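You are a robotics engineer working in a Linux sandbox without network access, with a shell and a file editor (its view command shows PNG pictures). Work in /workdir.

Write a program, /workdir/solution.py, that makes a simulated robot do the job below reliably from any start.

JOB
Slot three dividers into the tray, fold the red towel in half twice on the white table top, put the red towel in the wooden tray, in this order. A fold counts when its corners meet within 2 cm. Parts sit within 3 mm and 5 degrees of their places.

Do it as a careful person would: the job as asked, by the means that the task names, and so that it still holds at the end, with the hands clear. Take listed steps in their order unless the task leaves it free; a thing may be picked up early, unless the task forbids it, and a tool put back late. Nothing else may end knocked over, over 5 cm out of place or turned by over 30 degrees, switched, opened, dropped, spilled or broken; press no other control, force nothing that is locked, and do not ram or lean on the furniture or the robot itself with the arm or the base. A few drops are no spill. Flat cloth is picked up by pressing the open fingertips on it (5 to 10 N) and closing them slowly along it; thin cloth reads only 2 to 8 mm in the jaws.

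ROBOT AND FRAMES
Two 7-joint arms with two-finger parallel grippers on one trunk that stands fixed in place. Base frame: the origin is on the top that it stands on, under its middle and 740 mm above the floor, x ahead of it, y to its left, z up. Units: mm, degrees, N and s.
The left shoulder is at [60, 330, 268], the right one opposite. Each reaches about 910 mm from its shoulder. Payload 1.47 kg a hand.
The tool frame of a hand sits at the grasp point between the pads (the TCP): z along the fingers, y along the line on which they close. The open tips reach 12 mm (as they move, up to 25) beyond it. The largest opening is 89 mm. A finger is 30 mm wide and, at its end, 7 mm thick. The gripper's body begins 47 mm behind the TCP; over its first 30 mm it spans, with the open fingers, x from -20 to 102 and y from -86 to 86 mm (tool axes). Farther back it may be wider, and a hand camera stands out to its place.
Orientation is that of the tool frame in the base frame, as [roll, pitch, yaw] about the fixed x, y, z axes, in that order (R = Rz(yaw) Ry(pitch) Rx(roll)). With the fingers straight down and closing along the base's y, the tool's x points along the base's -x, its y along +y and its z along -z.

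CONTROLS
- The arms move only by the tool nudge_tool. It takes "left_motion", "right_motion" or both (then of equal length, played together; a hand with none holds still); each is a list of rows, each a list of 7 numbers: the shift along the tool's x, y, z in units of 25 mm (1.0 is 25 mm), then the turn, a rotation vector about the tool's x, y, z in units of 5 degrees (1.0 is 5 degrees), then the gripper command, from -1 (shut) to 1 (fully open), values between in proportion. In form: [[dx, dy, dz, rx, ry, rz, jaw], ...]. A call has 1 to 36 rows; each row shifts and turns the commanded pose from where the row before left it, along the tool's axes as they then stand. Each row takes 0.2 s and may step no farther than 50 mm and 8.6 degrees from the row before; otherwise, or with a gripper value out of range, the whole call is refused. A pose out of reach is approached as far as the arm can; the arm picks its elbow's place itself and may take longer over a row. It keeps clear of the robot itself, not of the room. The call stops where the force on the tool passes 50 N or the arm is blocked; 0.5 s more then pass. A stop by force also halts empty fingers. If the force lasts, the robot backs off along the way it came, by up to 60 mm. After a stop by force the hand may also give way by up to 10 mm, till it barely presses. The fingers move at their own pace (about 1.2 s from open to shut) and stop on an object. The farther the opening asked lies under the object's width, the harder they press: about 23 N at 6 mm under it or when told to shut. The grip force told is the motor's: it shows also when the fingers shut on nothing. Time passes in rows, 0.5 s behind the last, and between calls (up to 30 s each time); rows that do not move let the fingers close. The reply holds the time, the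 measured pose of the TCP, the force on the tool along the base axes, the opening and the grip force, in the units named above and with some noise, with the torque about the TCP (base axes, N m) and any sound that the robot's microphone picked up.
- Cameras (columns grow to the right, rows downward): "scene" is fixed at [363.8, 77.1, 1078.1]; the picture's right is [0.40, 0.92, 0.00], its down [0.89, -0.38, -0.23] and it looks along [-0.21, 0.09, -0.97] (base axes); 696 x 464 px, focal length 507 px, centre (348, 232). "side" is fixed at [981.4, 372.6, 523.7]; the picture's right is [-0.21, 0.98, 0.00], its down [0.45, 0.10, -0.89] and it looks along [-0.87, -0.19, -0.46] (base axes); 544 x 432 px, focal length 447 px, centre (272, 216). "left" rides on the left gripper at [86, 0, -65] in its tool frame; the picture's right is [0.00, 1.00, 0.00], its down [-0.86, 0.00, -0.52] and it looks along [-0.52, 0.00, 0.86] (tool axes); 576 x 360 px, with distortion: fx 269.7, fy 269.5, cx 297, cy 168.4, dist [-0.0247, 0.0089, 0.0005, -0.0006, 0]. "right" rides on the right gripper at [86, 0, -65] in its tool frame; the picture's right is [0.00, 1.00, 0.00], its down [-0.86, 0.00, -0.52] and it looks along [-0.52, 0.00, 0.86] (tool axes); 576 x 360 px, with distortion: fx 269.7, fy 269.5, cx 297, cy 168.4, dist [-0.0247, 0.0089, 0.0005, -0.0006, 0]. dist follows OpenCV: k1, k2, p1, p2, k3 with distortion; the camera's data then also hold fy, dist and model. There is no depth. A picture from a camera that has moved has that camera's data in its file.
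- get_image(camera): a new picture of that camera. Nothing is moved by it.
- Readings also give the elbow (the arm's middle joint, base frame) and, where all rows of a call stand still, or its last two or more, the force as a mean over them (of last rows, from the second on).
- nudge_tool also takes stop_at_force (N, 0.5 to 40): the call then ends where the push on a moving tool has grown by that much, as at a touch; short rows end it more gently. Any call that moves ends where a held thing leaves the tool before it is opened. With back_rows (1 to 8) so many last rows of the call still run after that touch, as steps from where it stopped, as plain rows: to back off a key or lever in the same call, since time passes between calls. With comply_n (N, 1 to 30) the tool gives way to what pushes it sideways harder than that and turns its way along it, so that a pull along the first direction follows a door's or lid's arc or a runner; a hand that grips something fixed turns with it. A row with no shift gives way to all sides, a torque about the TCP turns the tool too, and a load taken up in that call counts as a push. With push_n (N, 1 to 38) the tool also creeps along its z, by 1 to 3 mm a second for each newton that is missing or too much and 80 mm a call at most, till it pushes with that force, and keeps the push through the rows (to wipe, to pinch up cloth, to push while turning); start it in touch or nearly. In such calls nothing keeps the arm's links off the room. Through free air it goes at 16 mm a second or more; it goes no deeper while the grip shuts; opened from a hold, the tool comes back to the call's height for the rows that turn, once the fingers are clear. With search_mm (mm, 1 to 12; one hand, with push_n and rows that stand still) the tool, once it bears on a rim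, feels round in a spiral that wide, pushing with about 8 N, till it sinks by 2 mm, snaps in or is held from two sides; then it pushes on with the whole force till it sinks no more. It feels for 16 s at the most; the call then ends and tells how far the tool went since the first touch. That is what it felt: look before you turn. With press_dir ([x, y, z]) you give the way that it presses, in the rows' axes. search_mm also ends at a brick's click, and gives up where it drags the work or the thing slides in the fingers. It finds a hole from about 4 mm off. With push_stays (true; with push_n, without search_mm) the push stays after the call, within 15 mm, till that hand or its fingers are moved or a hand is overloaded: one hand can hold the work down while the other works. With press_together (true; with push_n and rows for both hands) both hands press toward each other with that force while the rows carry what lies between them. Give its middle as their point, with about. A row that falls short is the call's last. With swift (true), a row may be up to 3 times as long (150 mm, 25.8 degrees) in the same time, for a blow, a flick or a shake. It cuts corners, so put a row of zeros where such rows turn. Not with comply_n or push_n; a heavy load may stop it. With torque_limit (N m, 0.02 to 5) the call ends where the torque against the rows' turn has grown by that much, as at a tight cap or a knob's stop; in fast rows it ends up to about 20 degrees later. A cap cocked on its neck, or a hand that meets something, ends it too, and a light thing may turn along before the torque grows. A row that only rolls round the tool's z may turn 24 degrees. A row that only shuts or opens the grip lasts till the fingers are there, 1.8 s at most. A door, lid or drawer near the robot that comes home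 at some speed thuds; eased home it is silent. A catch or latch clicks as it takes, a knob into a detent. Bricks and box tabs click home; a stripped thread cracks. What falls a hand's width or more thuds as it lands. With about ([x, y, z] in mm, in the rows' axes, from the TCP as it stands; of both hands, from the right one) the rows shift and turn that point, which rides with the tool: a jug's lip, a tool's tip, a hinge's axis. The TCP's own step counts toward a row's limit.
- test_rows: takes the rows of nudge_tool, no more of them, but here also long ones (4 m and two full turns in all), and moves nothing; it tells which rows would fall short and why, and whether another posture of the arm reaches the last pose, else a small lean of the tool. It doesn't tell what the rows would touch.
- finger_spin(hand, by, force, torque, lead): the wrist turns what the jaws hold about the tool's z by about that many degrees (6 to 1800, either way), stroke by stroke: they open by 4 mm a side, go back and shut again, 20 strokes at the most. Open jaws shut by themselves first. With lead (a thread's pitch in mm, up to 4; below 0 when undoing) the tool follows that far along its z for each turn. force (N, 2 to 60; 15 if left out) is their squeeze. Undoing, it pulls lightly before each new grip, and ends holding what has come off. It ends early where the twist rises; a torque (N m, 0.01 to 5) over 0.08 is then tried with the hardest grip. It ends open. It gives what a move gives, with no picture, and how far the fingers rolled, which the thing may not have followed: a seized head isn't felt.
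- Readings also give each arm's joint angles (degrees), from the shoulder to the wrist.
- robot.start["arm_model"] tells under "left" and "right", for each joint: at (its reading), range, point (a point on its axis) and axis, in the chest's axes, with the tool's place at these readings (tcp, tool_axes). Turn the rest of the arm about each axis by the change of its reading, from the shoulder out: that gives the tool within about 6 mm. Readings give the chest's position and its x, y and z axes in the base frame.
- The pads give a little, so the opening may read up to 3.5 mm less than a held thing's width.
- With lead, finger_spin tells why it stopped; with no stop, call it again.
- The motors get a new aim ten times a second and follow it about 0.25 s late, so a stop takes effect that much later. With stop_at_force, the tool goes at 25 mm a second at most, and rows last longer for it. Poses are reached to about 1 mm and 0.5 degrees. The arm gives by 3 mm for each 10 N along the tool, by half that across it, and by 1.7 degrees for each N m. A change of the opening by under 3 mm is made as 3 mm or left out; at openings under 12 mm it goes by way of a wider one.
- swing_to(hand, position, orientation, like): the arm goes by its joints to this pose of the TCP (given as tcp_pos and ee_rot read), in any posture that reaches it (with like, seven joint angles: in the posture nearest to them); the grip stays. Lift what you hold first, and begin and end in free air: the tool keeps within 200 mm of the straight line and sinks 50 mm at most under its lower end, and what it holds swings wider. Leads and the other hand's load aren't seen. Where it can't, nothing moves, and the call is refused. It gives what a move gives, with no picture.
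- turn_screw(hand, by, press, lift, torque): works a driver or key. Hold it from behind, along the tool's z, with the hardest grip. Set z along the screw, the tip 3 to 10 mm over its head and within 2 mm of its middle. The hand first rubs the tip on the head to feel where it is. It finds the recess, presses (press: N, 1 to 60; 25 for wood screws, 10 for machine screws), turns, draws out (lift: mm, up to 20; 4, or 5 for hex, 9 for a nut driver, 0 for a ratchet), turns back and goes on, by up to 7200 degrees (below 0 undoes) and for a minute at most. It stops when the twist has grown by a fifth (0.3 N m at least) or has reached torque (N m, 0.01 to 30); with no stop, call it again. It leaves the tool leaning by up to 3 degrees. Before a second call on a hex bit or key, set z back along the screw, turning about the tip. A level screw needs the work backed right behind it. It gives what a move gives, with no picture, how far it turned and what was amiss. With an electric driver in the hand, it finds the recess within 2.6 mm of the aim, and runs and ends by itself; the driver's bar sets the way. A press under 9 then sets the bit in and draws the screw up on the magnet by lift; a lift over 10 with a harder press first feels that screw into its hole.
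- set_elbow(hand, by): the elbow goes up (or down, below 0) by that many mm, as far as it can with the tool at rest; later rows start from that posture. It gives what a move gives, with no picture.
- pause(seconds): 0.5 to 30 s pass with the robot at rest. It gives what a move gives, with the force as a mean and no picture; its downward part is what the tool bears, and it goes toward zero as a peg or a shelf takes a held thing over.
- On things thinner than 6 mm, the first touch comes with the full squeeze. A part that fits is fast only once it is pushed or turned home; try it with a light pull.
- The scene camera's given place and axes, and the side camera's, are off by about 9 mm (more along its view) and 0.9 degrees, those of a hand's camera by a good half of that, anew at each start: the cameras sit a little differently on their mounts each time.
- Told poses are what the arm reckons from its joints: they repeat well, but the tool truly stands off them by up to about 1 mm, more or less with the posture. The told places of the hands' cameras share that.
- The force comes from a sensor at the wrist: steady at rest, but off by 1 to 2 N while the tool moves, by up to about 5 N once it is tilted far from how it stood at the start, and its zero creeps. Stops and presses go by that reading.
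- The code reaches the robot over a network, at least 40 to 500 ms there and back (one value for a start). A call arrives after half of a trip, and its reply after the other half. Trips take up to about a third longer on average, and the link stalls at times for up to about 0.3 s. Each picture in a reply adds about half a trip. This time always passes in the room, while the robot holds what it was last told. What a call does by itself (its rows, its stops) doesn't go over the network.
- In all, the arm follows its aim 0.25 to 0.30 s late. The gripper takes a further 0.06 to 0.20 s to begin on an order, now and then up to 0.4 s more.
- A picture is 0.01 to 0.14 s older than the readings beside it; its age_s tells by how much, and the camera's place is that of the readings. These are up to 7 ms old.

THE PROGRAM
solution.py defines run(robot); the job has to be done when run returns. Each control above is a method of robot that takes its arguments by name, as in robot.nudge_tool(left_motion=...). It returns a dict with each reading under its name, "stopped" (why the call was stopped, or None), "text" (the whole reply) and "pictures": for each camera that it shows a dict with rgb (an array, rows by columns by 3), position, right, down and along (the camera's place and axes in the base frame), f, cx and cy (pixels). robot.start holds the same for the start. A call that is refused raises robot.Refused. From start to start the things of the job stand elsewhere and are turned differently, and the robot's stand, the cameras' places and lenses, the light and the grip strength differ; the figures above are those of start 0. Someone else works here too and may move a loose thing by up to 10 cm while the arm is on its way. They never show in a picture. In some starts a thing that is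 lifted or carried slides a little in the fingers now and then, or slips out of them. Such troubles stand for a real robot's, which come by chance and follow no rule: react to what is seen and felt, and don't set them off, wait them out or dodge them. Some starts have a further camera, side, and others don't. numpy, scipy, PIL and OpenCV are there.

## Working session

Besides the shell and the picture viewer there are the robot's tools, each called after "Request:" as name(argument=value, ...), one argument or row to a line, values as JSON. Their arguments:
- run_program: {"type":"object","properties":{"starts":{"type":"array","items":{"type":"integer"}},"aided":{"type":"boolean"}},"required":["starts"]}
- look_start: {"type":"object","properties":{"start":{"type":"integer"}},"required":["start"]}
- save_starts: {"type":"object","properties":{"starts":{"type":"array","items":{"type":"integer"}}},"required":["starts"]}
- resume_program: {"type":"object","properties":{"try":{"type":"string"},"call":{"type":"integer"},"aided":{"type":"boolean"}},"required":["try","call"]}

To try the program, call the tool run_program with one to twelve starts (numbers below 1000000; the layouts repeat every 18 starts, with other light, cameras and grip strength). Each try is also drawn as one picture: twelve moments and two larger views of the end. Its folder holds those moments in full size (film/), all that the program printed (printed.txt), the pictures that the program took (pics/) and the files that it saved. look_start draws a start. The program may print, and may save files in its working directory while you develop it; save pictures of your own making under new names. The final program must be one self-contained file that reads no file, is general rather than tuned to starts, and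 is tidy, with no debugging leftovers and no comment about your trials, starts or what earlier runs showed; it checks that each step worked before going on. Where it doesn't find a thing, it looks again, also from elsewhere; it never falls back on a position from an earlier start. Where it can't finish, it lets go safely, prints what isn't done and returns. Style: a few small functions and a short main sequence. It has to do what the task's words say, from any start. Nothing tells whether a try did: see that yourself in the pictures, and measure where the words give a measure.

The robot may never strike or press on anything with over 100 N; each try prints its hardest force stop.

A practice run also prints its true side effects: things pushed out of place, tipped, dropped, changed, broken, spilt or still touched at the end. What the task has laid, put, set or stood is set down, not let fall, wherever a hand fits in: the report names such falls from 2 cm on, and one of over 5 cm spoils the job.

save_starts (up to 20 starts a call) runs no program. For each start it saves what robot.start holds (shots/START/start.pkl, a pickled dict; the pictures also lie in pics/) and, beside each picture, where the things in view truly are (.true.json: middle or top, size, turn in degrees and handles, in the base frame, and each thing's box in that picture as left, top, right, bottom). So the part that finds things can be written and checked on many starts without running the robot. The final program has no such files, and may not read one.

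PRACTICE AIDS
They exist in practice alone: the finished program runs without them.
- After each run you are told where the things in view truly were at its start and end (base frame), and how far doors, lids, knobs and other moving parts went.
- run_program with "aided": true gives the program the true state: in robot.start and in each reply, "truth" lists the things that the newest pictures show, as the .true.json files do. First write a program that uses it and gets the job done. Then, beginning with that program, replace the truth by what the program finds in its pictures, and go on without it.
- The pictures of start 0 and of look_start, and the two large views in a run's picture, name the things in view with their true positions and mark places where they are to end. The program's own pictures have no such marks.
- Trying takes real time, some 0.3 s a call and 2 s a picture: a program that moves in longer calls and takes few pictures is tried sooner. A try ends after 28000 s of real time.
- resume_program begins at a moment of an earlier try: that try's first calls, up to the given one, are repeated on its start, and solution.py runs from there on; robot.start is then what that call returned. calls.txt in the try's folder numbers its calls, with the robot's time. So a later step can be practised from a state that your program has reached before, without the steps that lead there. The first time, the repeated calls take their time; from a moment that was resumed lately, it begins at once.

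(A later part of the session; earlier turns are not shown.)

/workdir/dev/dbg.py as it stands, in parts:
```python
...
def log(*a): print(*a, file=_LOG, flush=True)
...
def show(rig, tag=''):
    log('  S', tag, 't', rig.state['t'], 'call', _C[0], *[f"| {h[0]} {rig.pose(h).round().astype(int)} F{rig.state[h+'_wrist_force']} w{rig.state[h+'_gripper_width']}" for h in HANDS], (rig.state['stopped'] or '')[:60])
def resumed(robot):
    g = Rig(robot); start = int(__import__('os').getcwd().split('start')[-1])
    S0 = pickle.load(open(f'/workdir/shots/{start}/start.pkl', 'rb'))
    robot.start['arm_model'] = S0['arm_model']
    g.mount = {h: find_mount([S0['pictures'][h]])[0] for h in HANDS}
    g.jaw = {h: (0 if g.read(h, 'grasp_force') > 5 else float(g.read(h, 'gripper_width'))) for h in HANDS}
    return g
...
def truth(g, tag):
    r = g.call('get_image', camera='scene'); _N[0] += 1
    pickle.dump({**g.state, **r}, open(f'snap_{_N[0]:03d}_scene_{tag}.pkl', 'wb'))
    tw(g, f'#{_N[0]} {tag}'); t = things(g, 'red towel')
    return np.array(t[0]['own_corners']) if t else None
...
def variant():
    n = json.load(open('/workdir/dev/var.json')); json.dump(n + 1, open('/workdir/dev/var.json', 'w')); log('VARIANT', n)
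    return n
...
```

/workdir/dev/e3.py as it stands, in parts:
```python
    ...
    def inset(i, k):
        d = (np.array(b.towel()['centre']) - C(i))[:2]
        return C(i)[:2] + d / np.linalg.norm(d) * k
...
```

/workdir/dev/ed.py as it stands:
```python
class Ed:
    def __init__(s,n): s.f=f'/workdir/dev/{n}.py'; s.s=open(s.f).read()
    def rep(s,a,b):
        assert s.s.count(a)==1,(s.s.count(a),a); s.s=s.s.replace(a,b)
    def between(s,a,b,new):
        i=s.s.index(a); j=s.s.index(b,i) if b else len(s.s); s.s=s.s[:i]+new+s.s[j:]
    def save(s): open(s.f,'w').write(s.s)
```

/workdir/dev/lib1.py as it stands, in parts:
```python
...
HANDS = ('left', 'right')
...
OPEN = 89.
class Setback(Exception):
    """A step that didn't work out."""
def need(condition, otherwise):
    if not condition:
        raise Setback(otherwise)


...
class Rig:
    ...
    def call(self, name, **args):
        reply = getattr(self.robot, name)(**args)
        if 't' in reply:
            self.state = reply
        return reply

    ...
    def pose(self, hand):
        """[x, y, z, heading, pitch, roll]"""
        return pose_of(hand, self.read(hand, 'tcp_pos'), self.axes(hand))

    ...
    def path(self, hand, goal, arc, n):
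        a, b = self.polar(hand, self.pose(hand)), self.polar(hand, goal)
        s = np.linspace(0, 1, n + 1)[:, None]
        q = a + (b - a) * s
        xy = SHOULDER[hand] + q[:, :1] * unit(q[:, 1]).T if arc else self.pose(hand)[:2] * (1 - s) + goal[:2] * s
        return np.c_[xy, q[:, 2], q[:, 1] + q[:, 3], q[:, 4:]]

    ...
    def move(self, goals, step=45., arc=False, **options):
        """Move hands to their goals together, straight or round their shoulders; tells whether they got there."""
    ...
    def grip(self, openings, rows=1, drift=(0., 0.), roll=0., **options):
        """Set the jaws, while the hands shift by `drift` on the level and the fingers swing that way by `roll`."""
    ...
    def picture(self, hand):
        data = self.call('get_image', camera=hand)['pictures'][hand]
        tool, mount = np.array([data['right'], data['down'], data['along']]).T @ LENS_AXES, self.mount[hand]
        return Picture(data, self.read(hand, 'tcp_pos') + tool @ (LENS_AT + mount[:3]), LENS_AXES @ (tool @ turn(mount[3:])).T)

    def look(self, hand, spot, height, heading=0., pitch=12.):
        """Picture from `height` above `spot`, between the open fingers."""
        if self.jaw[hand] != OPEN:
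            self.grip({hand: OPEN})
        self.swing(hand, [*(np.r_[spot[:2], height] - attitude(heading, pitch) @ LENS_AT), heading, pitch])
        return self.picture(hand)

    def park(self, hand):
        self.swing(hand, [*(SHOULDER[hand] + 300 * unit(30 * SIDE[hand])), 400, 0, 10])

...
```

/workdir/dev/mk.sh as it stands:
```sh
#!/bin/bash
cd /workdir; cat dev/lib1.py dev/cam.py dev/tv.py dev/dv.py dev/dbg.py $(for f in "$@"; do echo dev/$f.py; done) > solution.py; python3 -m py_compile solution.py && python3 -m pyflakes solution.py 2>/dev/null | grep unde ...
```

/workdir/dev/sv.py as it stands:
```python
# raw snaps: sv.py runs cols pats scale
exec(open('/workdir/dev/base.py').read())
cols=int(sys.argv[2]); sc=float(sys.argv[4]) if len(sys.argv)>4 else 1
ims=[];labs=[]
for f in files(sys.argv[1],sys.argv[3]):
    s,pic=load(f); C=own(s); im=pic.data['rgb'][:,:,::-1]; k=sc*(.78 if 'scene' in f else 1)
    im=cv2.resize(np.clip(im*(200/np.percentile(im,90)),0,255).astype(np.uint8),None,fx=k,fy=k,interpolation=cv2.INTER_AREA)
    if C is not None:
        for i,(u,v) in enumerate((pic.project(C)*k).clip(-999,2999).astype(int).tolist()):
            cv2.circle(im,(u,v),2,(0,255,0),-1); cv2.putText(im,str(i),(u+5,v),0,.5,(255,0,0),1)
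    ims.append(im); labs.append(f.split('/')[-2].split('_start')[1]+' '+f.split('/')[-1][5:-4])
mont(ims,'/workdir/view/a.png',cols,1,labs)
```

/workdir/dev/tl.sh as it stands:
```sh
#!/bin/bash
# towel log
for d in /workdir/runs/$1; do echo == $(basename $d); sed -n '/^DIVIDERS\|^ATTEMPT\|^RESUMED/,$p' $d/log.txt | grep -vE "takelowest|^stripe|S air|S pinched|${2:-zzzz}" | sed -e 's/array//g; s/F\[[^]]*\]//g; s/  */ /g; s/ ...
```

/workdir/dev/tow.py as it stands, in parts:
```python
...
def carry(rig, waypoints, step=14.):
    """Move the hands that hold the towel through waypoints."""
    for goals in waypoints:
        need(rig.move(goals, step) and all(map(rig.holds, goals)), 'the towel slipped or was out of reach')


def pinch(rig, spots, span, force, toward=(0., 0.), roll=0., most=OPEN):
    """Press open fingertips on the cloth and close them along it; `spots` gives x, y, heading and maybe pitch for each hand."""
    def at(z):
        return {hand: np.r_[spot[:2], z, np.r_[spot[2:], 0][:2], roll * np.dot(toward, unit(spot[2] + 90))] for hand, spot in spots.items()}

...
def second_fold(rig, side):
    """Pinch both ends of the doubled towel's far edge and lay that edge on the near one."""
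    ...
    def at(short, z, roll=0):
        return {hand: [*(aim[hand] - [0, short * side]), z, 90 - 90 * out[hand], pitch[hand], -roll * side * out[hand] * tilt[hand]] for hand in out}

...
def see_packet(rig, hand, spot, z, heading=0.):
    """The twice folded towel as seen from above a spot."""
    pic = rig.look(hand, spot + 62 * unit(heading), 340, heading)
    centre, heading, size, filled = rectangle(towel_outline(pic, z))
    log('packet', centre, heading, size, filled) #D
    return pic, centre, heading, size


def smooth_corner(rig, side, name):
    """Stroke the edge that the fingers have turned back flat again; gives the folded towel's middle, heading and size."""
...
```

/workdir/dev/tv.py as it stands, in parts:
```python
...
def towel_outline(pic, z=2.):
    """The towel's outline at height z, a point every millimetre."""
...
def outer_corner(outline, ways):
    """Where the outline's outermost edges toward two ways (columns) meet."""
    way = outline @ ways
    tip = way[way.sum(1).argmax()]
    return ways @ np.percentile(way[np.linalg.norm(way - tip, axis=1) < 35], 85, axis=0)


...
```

View /workdir/view/a.png

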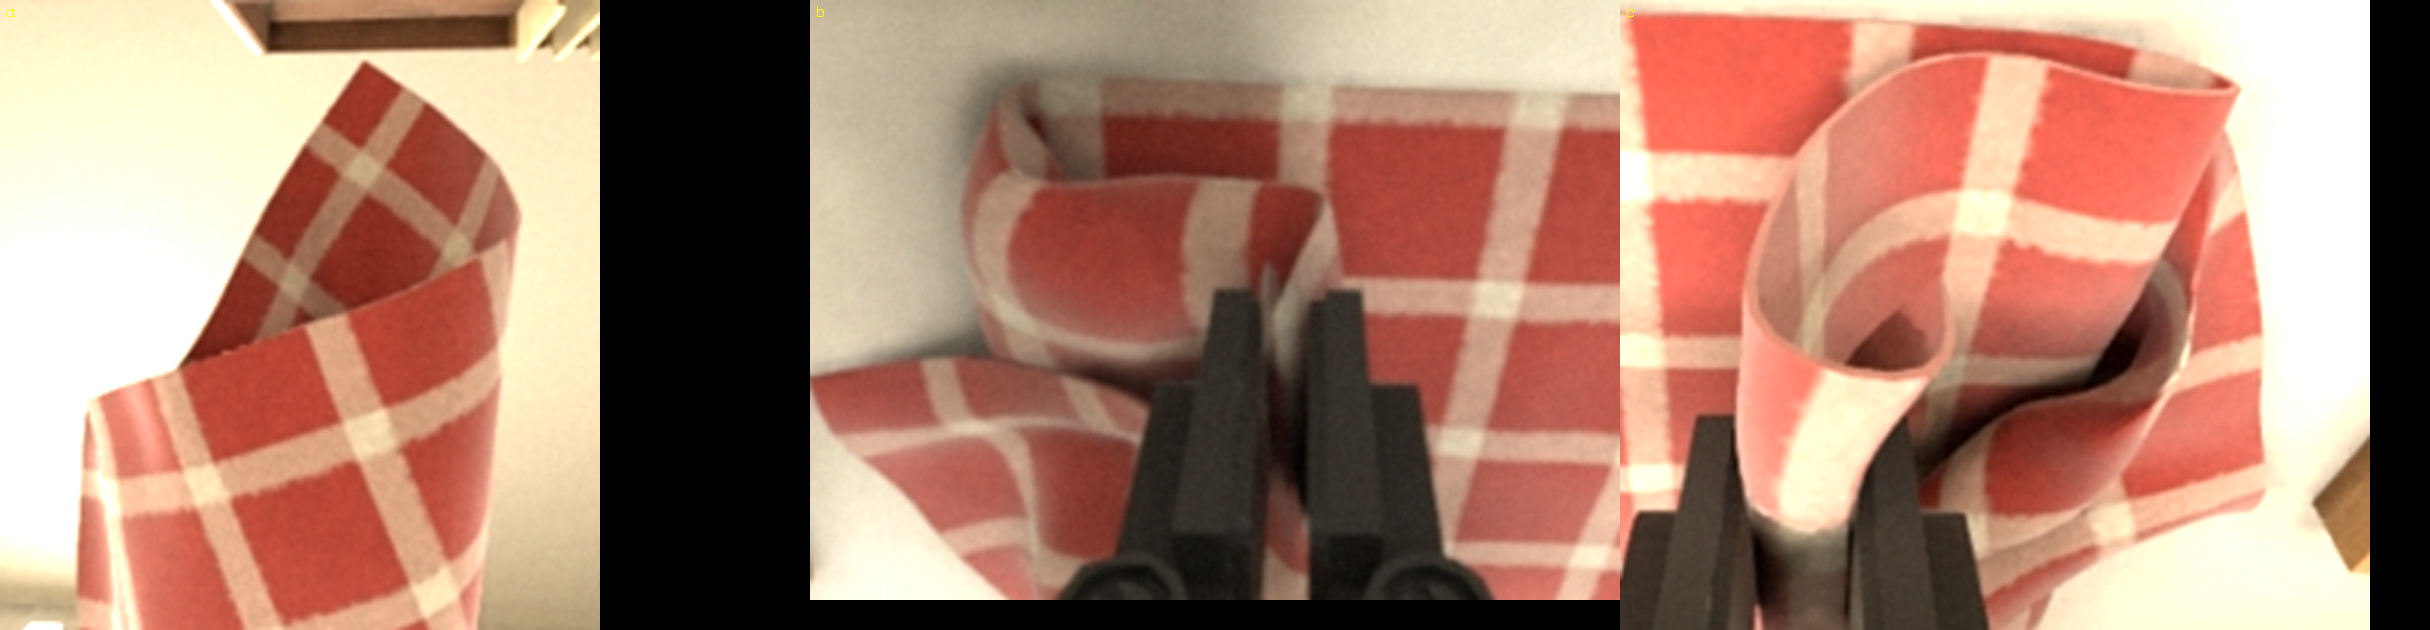

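```bash
cd /workdir/dev; cat > /tmp/e.py <<'EOF'
import sys; sys.path.insert(0,'/workdir/dev')
from ed import Ed
e=Ed('tow')
e.rep('''[-inset[hand] * out[hand], 23 * side])''','''[-inset[hand] * out[hand], (P['a'] + P['span'] / 2) * side])''')
e.rep('''need(pinch(rig, spots, 52, 7, (0, side), 3, 7.5), 'the doubled''','''need(pinch(rig, spots, P['span'], P['force'], (0, side), P['roll'], P['most']), 'the doubled''')
e.rep('''    carry(rig, [at(180, 95), at(200, 162), at(162, 135), at(100, 85)])
''','''    carry(rig, [at(180, 95)])
    C = truth(rig, 'raised') #D
    if C is not None and np.sort(C[:, 2])[2] < 8: raise Setback('layer lost') #D
    carry(rig, [at(200, 162), at(162, 135), at(100, 85)])
''')
e.rep('''MIDDLE = 150.''','''P = dict(a=14, span=46, force=9, roll=0, most=8.5) #D
MIDDLE = 150.''')
e.save()
EOF
python /tmp/e.py; echo 0 > var.json
cat > x20.py <<'EOF'
@guarded
def run(robot):
    rig = resumed(robot); side = 1; log('RESUMED'); P.update(VARS[variant()]); log('VAR', P)
    try:
        second_fold(rig, side)
        packet = *smooth_corner(rig, side, 1), 1; log('FOLDED', packet, _C[0])
    except Setback as e:
        log('SETBACK', e); truth(rig, 'setback')
VARS = [{}, {}]
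EOF
./mk.sh div tow x20
```

```text
(no output)
```

Request:
resume_program(
  try="095_start10",
  call=244,
  aided=true,
)

```text
start 10: the program ran to its end; ended at 509 s after 37 calls; force stops 0; side effects: none; picture: runs/096_start10/film.png
truly, at the start (base frame, mm): tray divider middle [296.0, -152.0, 30.0], turned 173.0 degrees; tray divider middle [301.0, -112.0, 30.0], turned 173.0 degrees; tray divider middle [306.0, -72.0, 30.0], turned 173.0 degrees; red towel middle [234.0, 74.0, 20.0], its own corners [[328.0, 141.0, 1.0], [240.0, 188.0, 23.0], [83.0, 20.0, 1.0], [293.0, -11.0, 3.0]], 26% lying open; white table top top [100.0, 200.0, 0.0], turned 90.0 degrees; wooden tray top [274.0, 550.0, 6.0], turned 90.0 degrees; wooden tray middle [222.0, 550.0, 20.0], turned 90.0 degrees; slotted block middle [301.0, -112.0, 11.0], turned 173.0 degrees
truly, at the end (base frame, mm): tray divider middle [145.0, 551.0, 30.0], turned -90.0 degrees; tray divider middle [110.0, 552.0, 30.0], turned -90.0 degrees; tray divider middle [74.0, 551.0, 30.0], turned -90.0 degrees; red towel middle [319.0, 131.0, 5.0], its own corners [[408.0, 218.0, 1.0], [403.0, 198.0, 22.0], [417.0, 225.0, 6.0], [416.0, 209.0, 2.0]], 26% lying open; white table top top [100.0, 200.0, 0.0], turned 90.0 degrees; wooden tray top [275.0, 551.0, 6.0], turned 90.0 degrees; slotted block middle [301.0, -112.0, 11.0], turned 173.0 degrees
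```

```bash
cd /workdir; dev/tl.sh '096*' 'xxx' 190; cd dev; python sv.py '096*' 3 'secondfold,seepacket' 1
```

```text
== 096_start10
RESUMED
VARIANT 0
VAR {'a': 14,'span': 46,'force': 9,'roll': 0,'most': 8.5}
 T #1 secondfold c 4 ([[399,325,1],[412,3,1],[413,-11,1],[405,318,3]],0.51,15.0,'spread',336)
rect [304.7 154.7] 1.67 [207.2 325.3] 0.98
 S closed c 11 | l [215 44 27 180 0 1] w4.4 | r [372 49 29 0 -10 0] w3.6 
 T #2 raised c 14 ([[413,257,1],[404,-1,58],[406,-5,65],[420,247,3]],0.41,86.0,'spread',269)
 T #3 secondfold c 18 ([[418,184,1],[404,79,48],[406,75,55],[424,174,3]],0.28,76.0,'spread',122)
 T #4 secondfold c 19 ([[418,184,1],[404,79,48],[405,75,55],[424,174,3]],0.28,76.0,'spread',122)
seen {'left': ([214.9,195. ]),'right': ([422. ,188.5])} bite 57.04
 T #5 seepacket c 29 ([[418,186,1],[410,119,35],[422,130,23],[424,176,3]],0.26,35.0,'spread',75)
packet [314.7 110.7] -4.71 [206.3 156.9] 0.97
stack [423.2 183.3] [33.5 19. ]
 T #6 seepacket c 37 ([[408,218,1],[403,198,22],[417,225,6],[416,209,2]],0.26,36.0,'spread',34)
packet [317.5 134.9] 3.81 [207.4 160.9] 0.95
stack [413.7 224. ] [35.7 1.9]
FOLDED (([317.5,134.9]),3.81,([207.4,160.9]),1) 37
```

View /workdir/view/a.png

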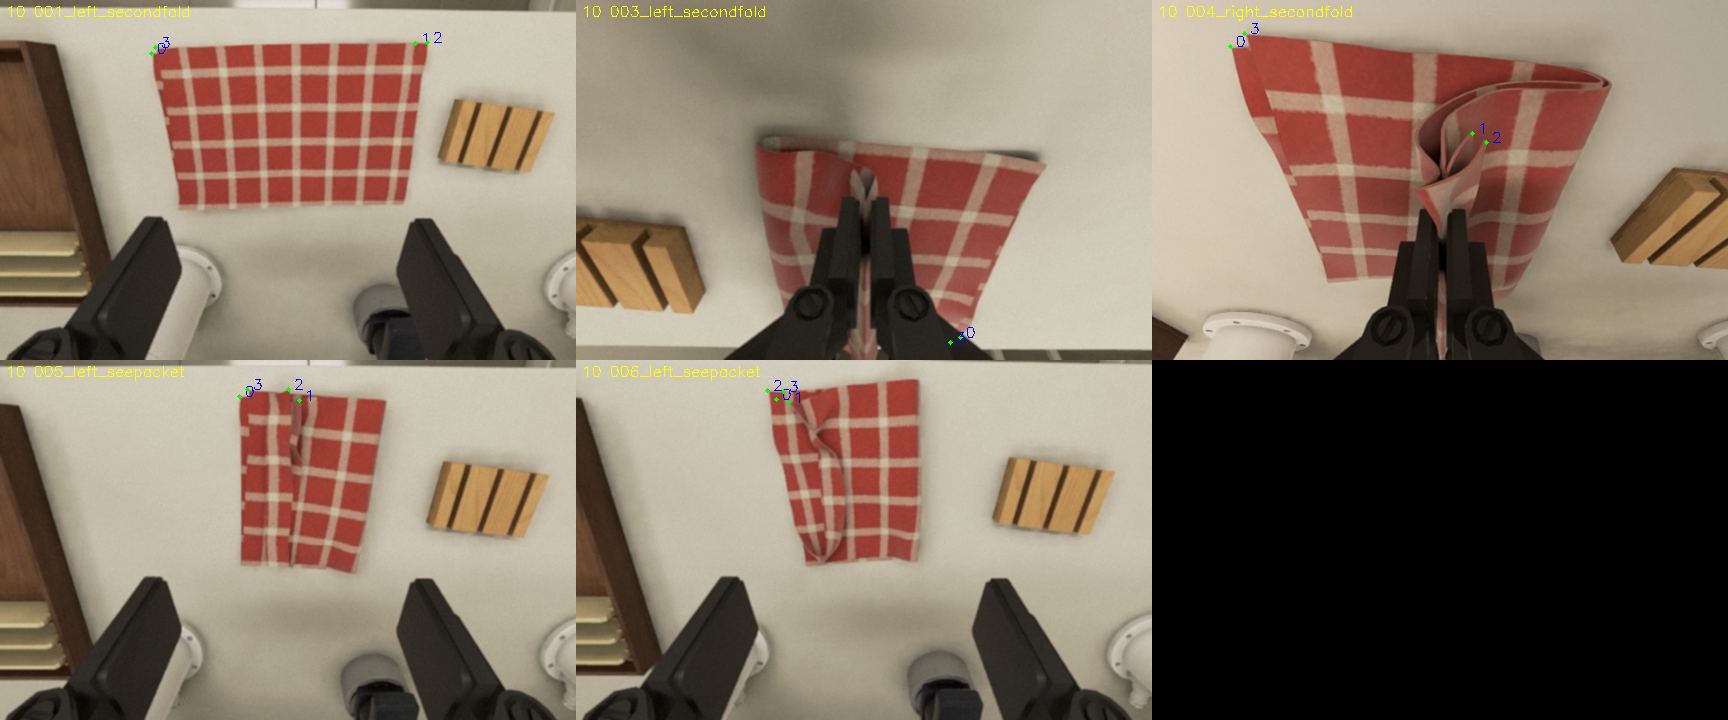

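```bash
cd /workdir/dev; echo 0 > var.json
cat > x21.py <<'EOF'
def second_fold(rig, side):
    near, far = HANDS[::side]
    out, inset = {near: -1, far: 1}, {near: 12, far: P['inset']}
    rig.park(far)
    outline = towel_outline(rig.look(near, [380, MIDDLE * side], 360), 3)
    ends = {hand: outer_corner(outline, np.diag([out[hand], -side])) for hand in out}
    spots = {hand: [*(ends[hand] + [-inset[hand] * out[hand], (P['a'] + P['span'] / 2) * side]), 90 - 90 * out[hand]] for hand in out}
    need(pinch(rig, spots, P['span'], P['force'], (0, side), P['roll'], P['most']), 'the doubled edge was not caught')
    span, reach = rig.pose(far)[0] - rig.pose(near)[0], ends[far][0] - rig.pose(far)[0]
    bite = np.mean([(rig.pose(hand)[1] - ends[hand][1]) * side for hand in out])
    aim = {near: np.array([214., 0]), far: np.array([214. + span, 0])}

    def at(short, z, roll=0):
        return {hand: [*(aim[hand] + [0, short * side]), z, 90 - 90 * out[hand], 0, roll * side * out[hand]] for hand in out}

    carry(rig, [at(50, 120), at(10, 315)], 18)
    rig.call('pause', seconds=1.5)
    truth(rig, 'curtain')
    carry(rig, [at(200, 170), at(245, 105)])
    truth(rig, 'half')
    carry(rig, [at(195, 115), at(150, 90)])
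    seen = {hand: outer_corner(towel_outline(rig.picture(hand)), np.diag([out[hand], -side])) for hand in out}
    log('seen', seen, 'bite', bite)
    aim = {far: seen[far] - [reach, 0], near: np.array([seen[far][0] - reach - span, seen[near][1]])}
    carry(rig, [at(bite + 16, 55), at(bite - P['over'], P['z'], P['tilt'])], 8)
    rig.picture(far, 'landed')
    rig.grip(dict.fromkeys(HANDS, P['open']), 8, (0, -side * P['drift']))
    rig.picture(far, 'opened')
    rig.move(at(bite - P['drift'], 85), 10)
    rig.move(at(90, 220), 25)
    rig.park(far)

@guarded
def run(robot):
    rig = resumed(robot); side = 1; log('RESUMED'); P.update(a=7, span=44, inset=25, over=2, z=37, tilt=0, open=60, drift=28); P.update(VARS[variant()]); log('VAR', P)
    try:
        second_fold(rig, side)
        see_packet(rig, 'left', np.array([320, 115]), 6)
    except Setback as e:
        log('SETBACK', e); truth(rig, 'setback')
VARS = [{}, {}]
EOF
./mk.sh div tow x21
```

```text
(no output)
```

Request:
resume_program(
  try="095_start10",
  call=244,
  aided=true,
)

```text
start 10: the program ran to its end; ended at 479 s after 19 calls; force stops 0; side effects: lt towel is still touched; picture: runs/097_start10/film.png
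truly, at the start (base frame, mm): tray divider middle [296.0, -152.0, 30.0], turned 173.0 degrees; tray divider middle [301.0, -112.0, 30.0], turned 173.0 degrees; tray divider middle [306.0, -72.0, 30.0], turned 173.0 degrees; red towel middle [234.0, 74.0, 20.0], its own corners [[328.0, 141.0, 1.0], [240.0, 188.0, 23.0], [83.0, 20.0, 1.0], [293.0, -11.0, 3.0]], 26% lying open; white table top top [100.0, 200.0, 0.0], turned 90.0 degrees; wooden tray top [274.0, 550.0, 6.0], turned 90.0 degrees; wooden tray middle [222.0, 550.0, 20.0], turned 90.0 degrees; slotted block middle [301.0, -112.0, 11.0], turned 173.0 degrees
truly, at the end (base frame, mm): tray divider middle [145.0, 551.0, 30.0], turned -90.0 degrees; tray divider middle [110.0, 552.0, 30.0], turned -90.0 degrees; tray divider middle [74.0, 551.0, 30.0], turned -90.0 degrees; red towel middle [257.0, 124.0, 46.0], its own corners [[338.0, -17.0, 1.0], [107.0, 108.0, 1.0], [408.0, 196.0, 126.0], [402.0, 43.0, 1.0]], 36% lying open; white table top top [100.0, 200.0, 0.0], turned 90.0 degrees; wooden tray top [275.0, 551.0, 6.0], turned 90.0 degrees; slotted block middle [301.0, -112.0, 11.0], turned 173.0 degrees; wooden tray middle [222.0, 551.0, 20.0], turned 90.0 degrees
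```

```bash
cd /workdir; dev/tl.sh '097*' 'xxx' 190; cd dev; python sv.py '097*' 3 'secondfold,seepacket,landed,opened' 1
```

```text
== 097_start10
RESUMED
VARIANT 0
VAR {'a': 7,'span': 44,'force': 9,'roll': 0,'most': 8.5,'inset': 25,'over': 2,'z': 37,'tilt': 0,'open': 60,'drift': 28}
 T #1 secondfold c 4 ([[399,325,1],[412,3,1],[413,-11,1],[405,318,3]],0.51,15.0,'spread',336)
 S closed c 11 | l [219 36 27 180 0 1] w3.2 | r [387 40 28 0 0 0] w3.6 
 T #2 curtain c 16 ([[352,-1,1],[208,-40,78],[410,0,277],[402,8,10]],0.11,306.0,'spread',286)
SHORT 478.0 left hand out of reach,approached as far as the arm can: row 18 (row 18: the arm would meet the other arm; short by 7.0 mm and 1.0 degrees)
SHORT 478.9 left hand out of reach,approached as far as the arm can: row 1 (row 1: the arm would meet the other arm; short by 11.0 mm and 1.0 degrees)
SETBACK the towel slipped or was out of reach
 T #3 setback c 19 ([[338,-17,1],[107,108,1],[408,196,126],[402,43,1]],0.36,161.0,'spread',337)
```

View /workdir/view/a.png

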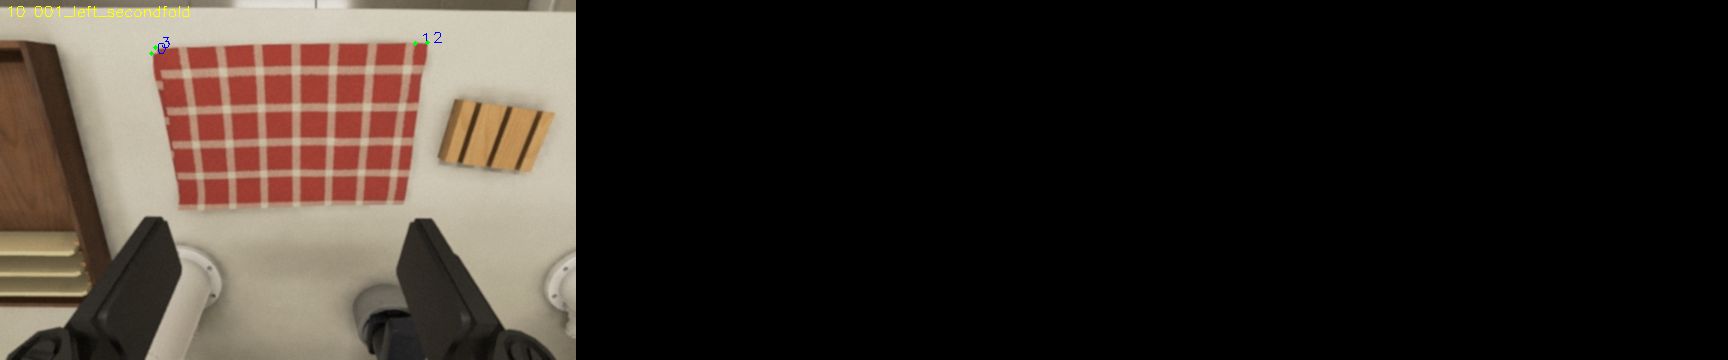

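```bash
cd /workdir/dev; cat > /tmp/e.py <<'EOF'
import sys; sys.path.insert(0,'/workdir/dev')
from ed import Ed
e=Ed('x21')
e.rep("side]), 90 - 90 * out[hand]] for hand in out}","side]), 90 - 90 * out[hand], -10 * (hand == far)] for hand in out}")
e.rep("90 - 90 * out[hand], 0, roll * side * out[hand]]","90 - 90 * out[hand], -max(10, short / 10) * (hand == far), roll * side * out[hand]]")
e.rep("at(200, 170), at(245, 105)","at(170, 180), at(230, 105)")
e.rep("at(195, 115), at(150, 90)","at(185, 115), at(150, 90)")
e.rep("a=7, span=44, inset=25","a=20, span=44, inset=35")
e.rep("    truth(rig, 'curtain')\n","    C = truth(rig, 'curtain')\n    need(np.sort(C[:, 2])[2] > 200, 'lost')\n")
e.save()
EOF
python /tmp/e.py; echo 0 > var.json; ./mk.sh div tow x21
```

```text
(no output)
```

Request:
resume_program(
  try="095_start10",
  call=244,
  aided=true,
)

```text
start 10: the program ran to its end; ended at 518 s after 43 calls; force stops 0; side effects: none; picture: runs/098_start10/film.png
truly, at the start (base frame, mm): tray divider middle [296.0, -152.0, 30.0], turned 173.0 degrees; tray divider middle [301.0, -112.0, 30.0], turned 173.0 degrees; tray divider middle [306.0, -72.0, 30.0], turned 173.0 degrees; red towel middle [234.0, 74.0, 20.0], its own corners [[328.0, 141.0, 1.0], [240.0, 188.0, 23.0], [83.0, 20.0, 1.0], [293.0, -11.0, 3.0]], 26% lying open; white table top top [100.0, 200.0, 0.0], turned 90.0 degrees; wooden tray top [274.0, 550.0, 6.0], turned 90.0 degrees; wooden tray middle [222.0, 550.0, 20.0], turned 90.0 degrees; slotted block middle [301.0, -112.0, 11.0], turned 173.0 degrees
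truly, at the end (base frame, mm): tray divider middle [145.0, 551.0, 30.0], turned -90.0 degrees; tray divider middle [110.0, 552.0, 30.0], turned -90.0 degrees; tray divider middle [74.0, 551.0, 30.0], turned -90.0 degrees; red towel middle [280.0, 110.0, 7.0], its own corners [[376.0, 12.0, 5.0], [372.0, 88.0, 4.0], [373.0, 76.0, 4.0], [397.0, 51.0, 1.0]], 26% lying open; white table top top [100.0, 200.0, 0.0], turned 90.0 degrees; wooden tray top [275.0, 551.0, 6.0], turned 90.0 degrees; slotted block middle [301.0, -112.0, 11.0], turned 173.0 degrees
```

```bash
cd /workdir; dev/tl.sh '098*' 'xxx' 190; cd dev; python sv.py '098*' 3 'secondfold,seepacket,landed,opened' 1
```

```text
== 098_start10
RESUMED
VARIANT 0
VAR {'a': 20,'span': 44,'force': 9,'roll': 0,'most': 8.5,'inset': 35,'over': 2,'z': 37,'tilt': 0,'open': 60,'drift': 28}
 T #1 secondfold c 4 ([[399,325,1],[412,3,1],[413,-11,1],[405,318,3]],0.51,15.0,'spread',336)
 S closed c 11 | l [219 49 27 180 0 1] w8.4 | r [377 52 30 0 -10 0] w10.4 
 S again c 15 | l [219 49 27 180 0 1] w8.4 | r [377 55 30 0 -10 0] w10.8 
 S again c 19 | l [219 49 27 180 0 1] w8.4 | r [376 57 29 0 -10 0] w4.0 
 T #2 curtain c 24 ([[384,10,10],[406,4,272],[407,-6,291],[398,17,30]],0.07,307.0,'spread',282)
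 T #3 half c 27 ([[374,12,4],[396,222,55],[402,219,67],[397,50,1]],0.33,99.0,'spread',218)
 T #4 secondfold c 30 ([[374,11,4],[402,143,44],[406,138,57],[397,49,1]],0.28,83.0,'spread',141)
 T #5 secondfold c 31 ([[374,11,4],[402,143,44],[406,139,57],[397,49,1]],0.28,83.0,'spread',142)
seen {'left': ([181. ,46.1]),'right': ([376. ,15.1])} bite 62.84
 T #6 landed c 34 ([[376,15,4],[373,91,4],[375,78,6],[397,54,1]],0.25,35.0,'spread',76)
 T #7 opened c 36 ([[376,12,5],[372,88,4],[373,76,4],[397,51,1]],0.26,35.0,'spread',76)
 T #8 seepacket c 43 ([[376,12,5],[372,88,4],[373,76,4],[397,51,1]],0.26,35.0,'spread',76)
packet [281.1 108.4] -0.54 [222.6 153.8] 0.94
```

View /workdir/view/a.png

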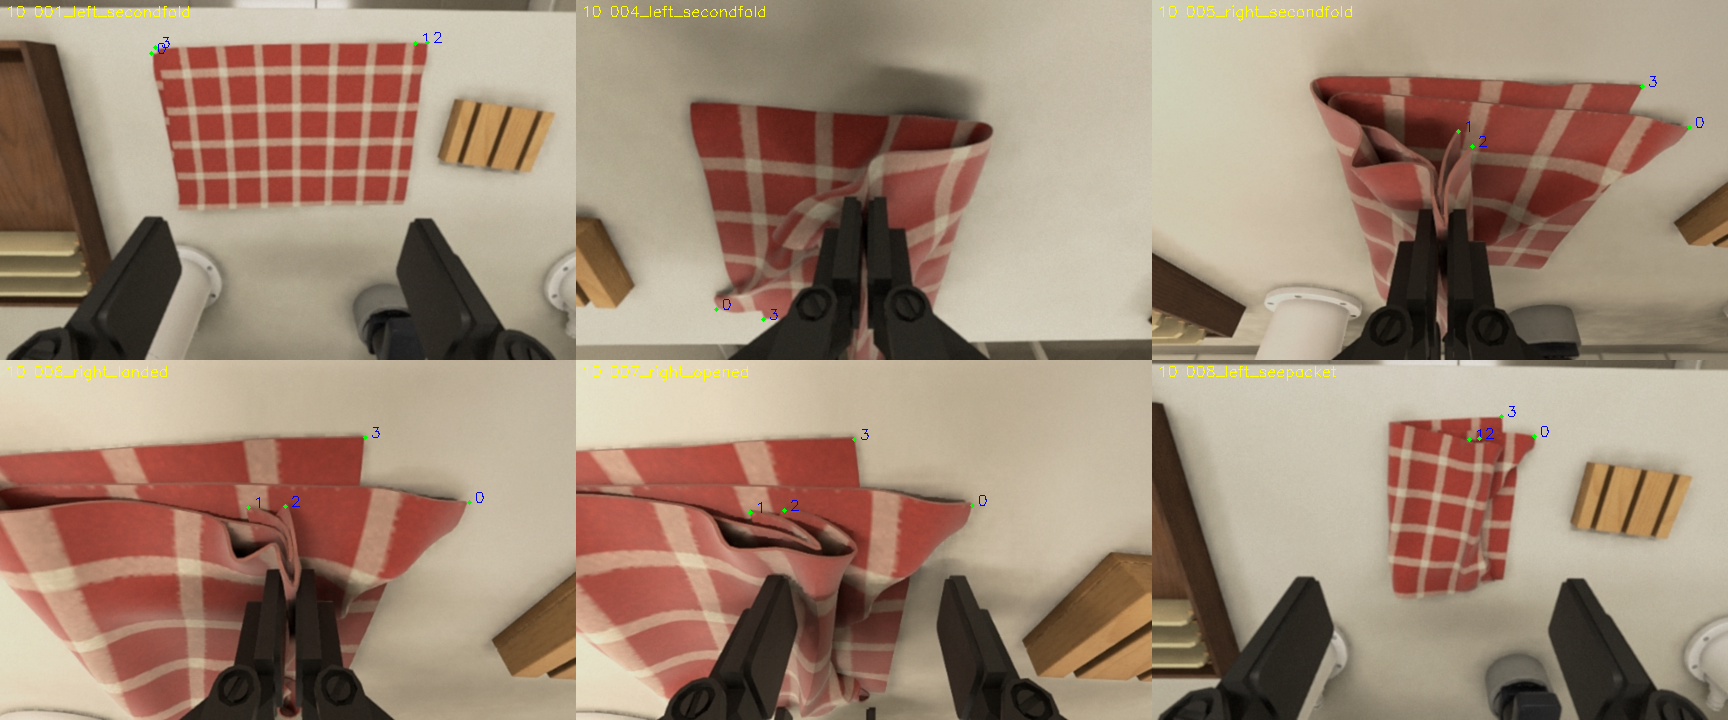

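```bash
cd /workdir/dev; echo 0 > var.json
cat > x22.py <<'EOF'
def second_fold(rig, side):
    near, far = HANDS[::side]
    out, inset, pitch, tilt = {near: -1, far: 1}, {near: 10, far: P['inset']}, {near: 0, far: -10}, {near: .5, far: 1}
    rig.park(far)
    outline = towel_outline(rig.look(near, [380, MIDDLE * side], 360), 3)
    ends = {hand: outer_corner(outline, np.diag([out[hand], -side])) for hand in out}
    spots = {hand: [*(ends[hand] + [-inset[hand] * out[hand], (P['a'] + P['span'] / 2) * side]), 90 - 90 * out[hand], pitch[hand]] for hand in out}
    need(pinch(rig, spots, P['span'], P['force'], (0, side), P['roll'], P['most']), 'the doubled edge was not caught')
    span, reach = rig.pose(far)[0] - rig.pose(near)[0], ends[far][0] - rig.pose(far)[0]
    bite = np.mean([(rig.pose(hand)[1] - ends[hand][1]) * side for hand in out])
    aim = {near: np.array([210., 200 * side]), far: np.array([210. + span, 200 * side])}

    def at(short, z, roll=0):
        return {hand: [*(aim[hand] - [0, short * side]), z, 90 - 90 * out[hand], pitch[hand], -roll * side * out[hand] * tilt[hand]] for hand in out}

    R = 160 - bite
    carry(rig, [at(155, 95)])
    C = truth(rig, 'raised') #D
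    if C is not None and np.sort(C[:, 2])[2] < 8: raise Setback('layer lost') #D
    carry(rig, [at(90 + R, 162), at(160, 25 + R), at(160 - .55 * R, 25 + .55 * R)])
    seen = {hand: outer_corner(towel_outline(rig.picture(hand)), np.diag([out[hand], side])) for hand in out}
    log('seen', seen, 'bite', bite) #D
    aim = {far: seen[far] - [reach, 0], near: np.array([seen[far][0] - reach - span, seen[near][1]])}
    carry(rig, [at(bite + 16, 58, 15), at(bite - P['over'], 38, 25)], 8)
    rig.grip(dict.fromkeys(HANDS, 30), 3)
    rig.move(at(bite - 12, 85, 10), 10)
    rig.picture(far, 'released')
    aim[far] = seen[far] - [P['sweep'], 0]; aim[near] = aim[near] + [P['nearin'], 0]; pitch[far] = 0; tilt[near] = 1
    rig.jaw.update(dict.fromkeys(HANDS, 10))
    rig.move(at(P['back'], 85, -P['up']), 20)
    rig.move(at(P['back'], 50, -P['up']), 20)
    rig.move(at(P['back'], 15, -P['up']), 4, stop_at_force=3); show(rig, 'touch')
    rig.picture(far, 'pinned')
    rig.grip(dict.fromkeys(HANDS, OPEN), 16, (0, 39.5 * side), push_n=5); show(rig, 'spread')
    rig.picture(far, 'spread')
    rig.move(at(P['back'] - 40, 85), 12)
    rig.move(at(90, 220), 25)
    rig.park(far)

@guarded
def run(robot):
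    rig = resumed(robot); side = 1; log('RESUMED'); P.update(a=14, span=66, force=8, inset=40, over=8, sweep=22, nearin=15, back=105, up=3); P.update(VARS[variant()]); log('VAR', P)
    try:
        second_fold(rig, side)
        see_packet(rig, 'left', np.array([320, 115]), 6)
    except Setback as e:
        log('SETBACK', e); truth(rig, 'setback')
VARS = [{}, {}]
EOF
./mk.sh div tow x22
```

```text
(no output)
```

Request:
resume_program(
  try="095_start10",
  call=244,
  aided=true,
)

```text
start 10: the program ran to its end; ended at 512 s after 40 calls; force stops 0; side effects: none; picture: runs/099_start10/film.png
truly, at the start (base frame, mm): tray divider middle [296.0, -152.0, 30.0], turned 173.0 degrees; tray divider middle [301.0, -112.0, 30.0], turned 173.0 degrees; tray divider middle [306.0, -72.0, 30.0], turned 173.0 degrees; red towel middle [234.0, 74.0, 20.0], its own corners [[328.0, 141.0, 1.0], [240.0, 188.0, 23.0], [83.0, 20.0, 1.0], [293.0, -11.0, 3.0]], 26% lying open; white table top top [100.0, 200.0, 0.0], turned 90.0 degrees; wooden tray top [274.0, 550.0, 6.0], turned 90.0 degrees; wooden tray middle [222.0, 550.0, 20.0], turned 90.0 degrees; slotted block middle [301.0, -112.0, 11.0], turned 173.0 degrees
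truly, at the end (base frame, mm): tray divider middle [145.0, 551.0, 30.0], turned -90.0 degrees; tray divider middle [110.0, 552.0, 30.0], turned -90.0 degrees; tray divider middle [74.0, 551.0, 30.0], turned -90.0 degrees; red towel middle [305.0, 129.0, 5.0], its own corners [[412.0, 206.0, 1.0], [407.0, 159.0, 21.0], [408.0, 207.0, 16.0], [418.0, 197.0, 3.0]], 26% lying open; white table top top [100.0, 200.0, 0.0], turned 90.0 degrees; wooden tray top [275.0, 551.0, 6.0], turned 90.0 degrees; slotted block middle [301.0, -112.0, 11.0], turned 173.0 degrees
```

```bash
cd /workdir; dev/tl.sh '099*' 'xxx' 190; cd dev; python sv.py '099*' 3 'right_secondfold,seepacket,released,pinned,spread' 1
```

```text
== 099_start10
RESUMED
VARIANT 0
VAR {'a': 14,'span': 66,'force': 8,'roll': 0,'most': 8.5,'inset': 40,'over': 8,'sweep': 22,'nearin': 15,'back': 105,'up': 3}
 T #1 secondfold c 4 ([[399,325,1],[412,3,1],[413,-11,1],[405,318,3]],0.51,15.0,'spread',336)
 S closed c 11 | l [217 66 27 180 0 0] w6.4 | r [372 70 30 0 -10 0] w13.2 
 S again c 15 | l [216 66 27 180 0 0] w6.0 | r [370 74 29 0 -10 0] w4.0 
 T #2 raised c 18 ([[409,273,1],[406,33,60],[404,25,61],[415,263,3]],0.39,100.0,'spread',255)
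 T #3 secondfold c 22 ([[409,203,1],[406,73,35],[404,65,36],[415,193,3]],0.28,75.0,'spread',142)
 T #4 secondfold c 23 ([[409,203,1],[406,73,35],[404,65,36],[415,193,3]],0.28,75.0,'spread',142)
seen {'left': ([205.8,211.7]),'right': ([413.6,207.2])} bite 79.39
 T #5 released c 28 ([[408,206,1],[408,122,11],[406,114,19],[414,197,3]],0.26,25.0,'spread',93)
 S touch c 31 | l [ 233 106 31 -180 0 -3] w10.4 | r [392 103 32 0 0 3] w10.4 stopped in row 7 (left hand): the force on the tool changed 
 T #6 pinned c 32 ([[408,207,1],[408,122,6],[407,113,5],[414,197,3]],0.26,20.0,'spread',94)
 S spread c 33 | l [234 147 18 180 0 -3] w88.8 | r [391 143 21 0 0 3] w88.8 
 T #7 spread c 34 ([[413,206,1],[406,160,21],[405,180,17],[418,197,3]],0.26,30.0,'spread',50)
 T #8 seepacket c 40 ([[412,206,1],[407,159,21],[408,207,16],[418,197,3]],0.26,30.0,'spread',51)
packet [304.5 131.1] -5.08 [210. 161.5] 0.96
```

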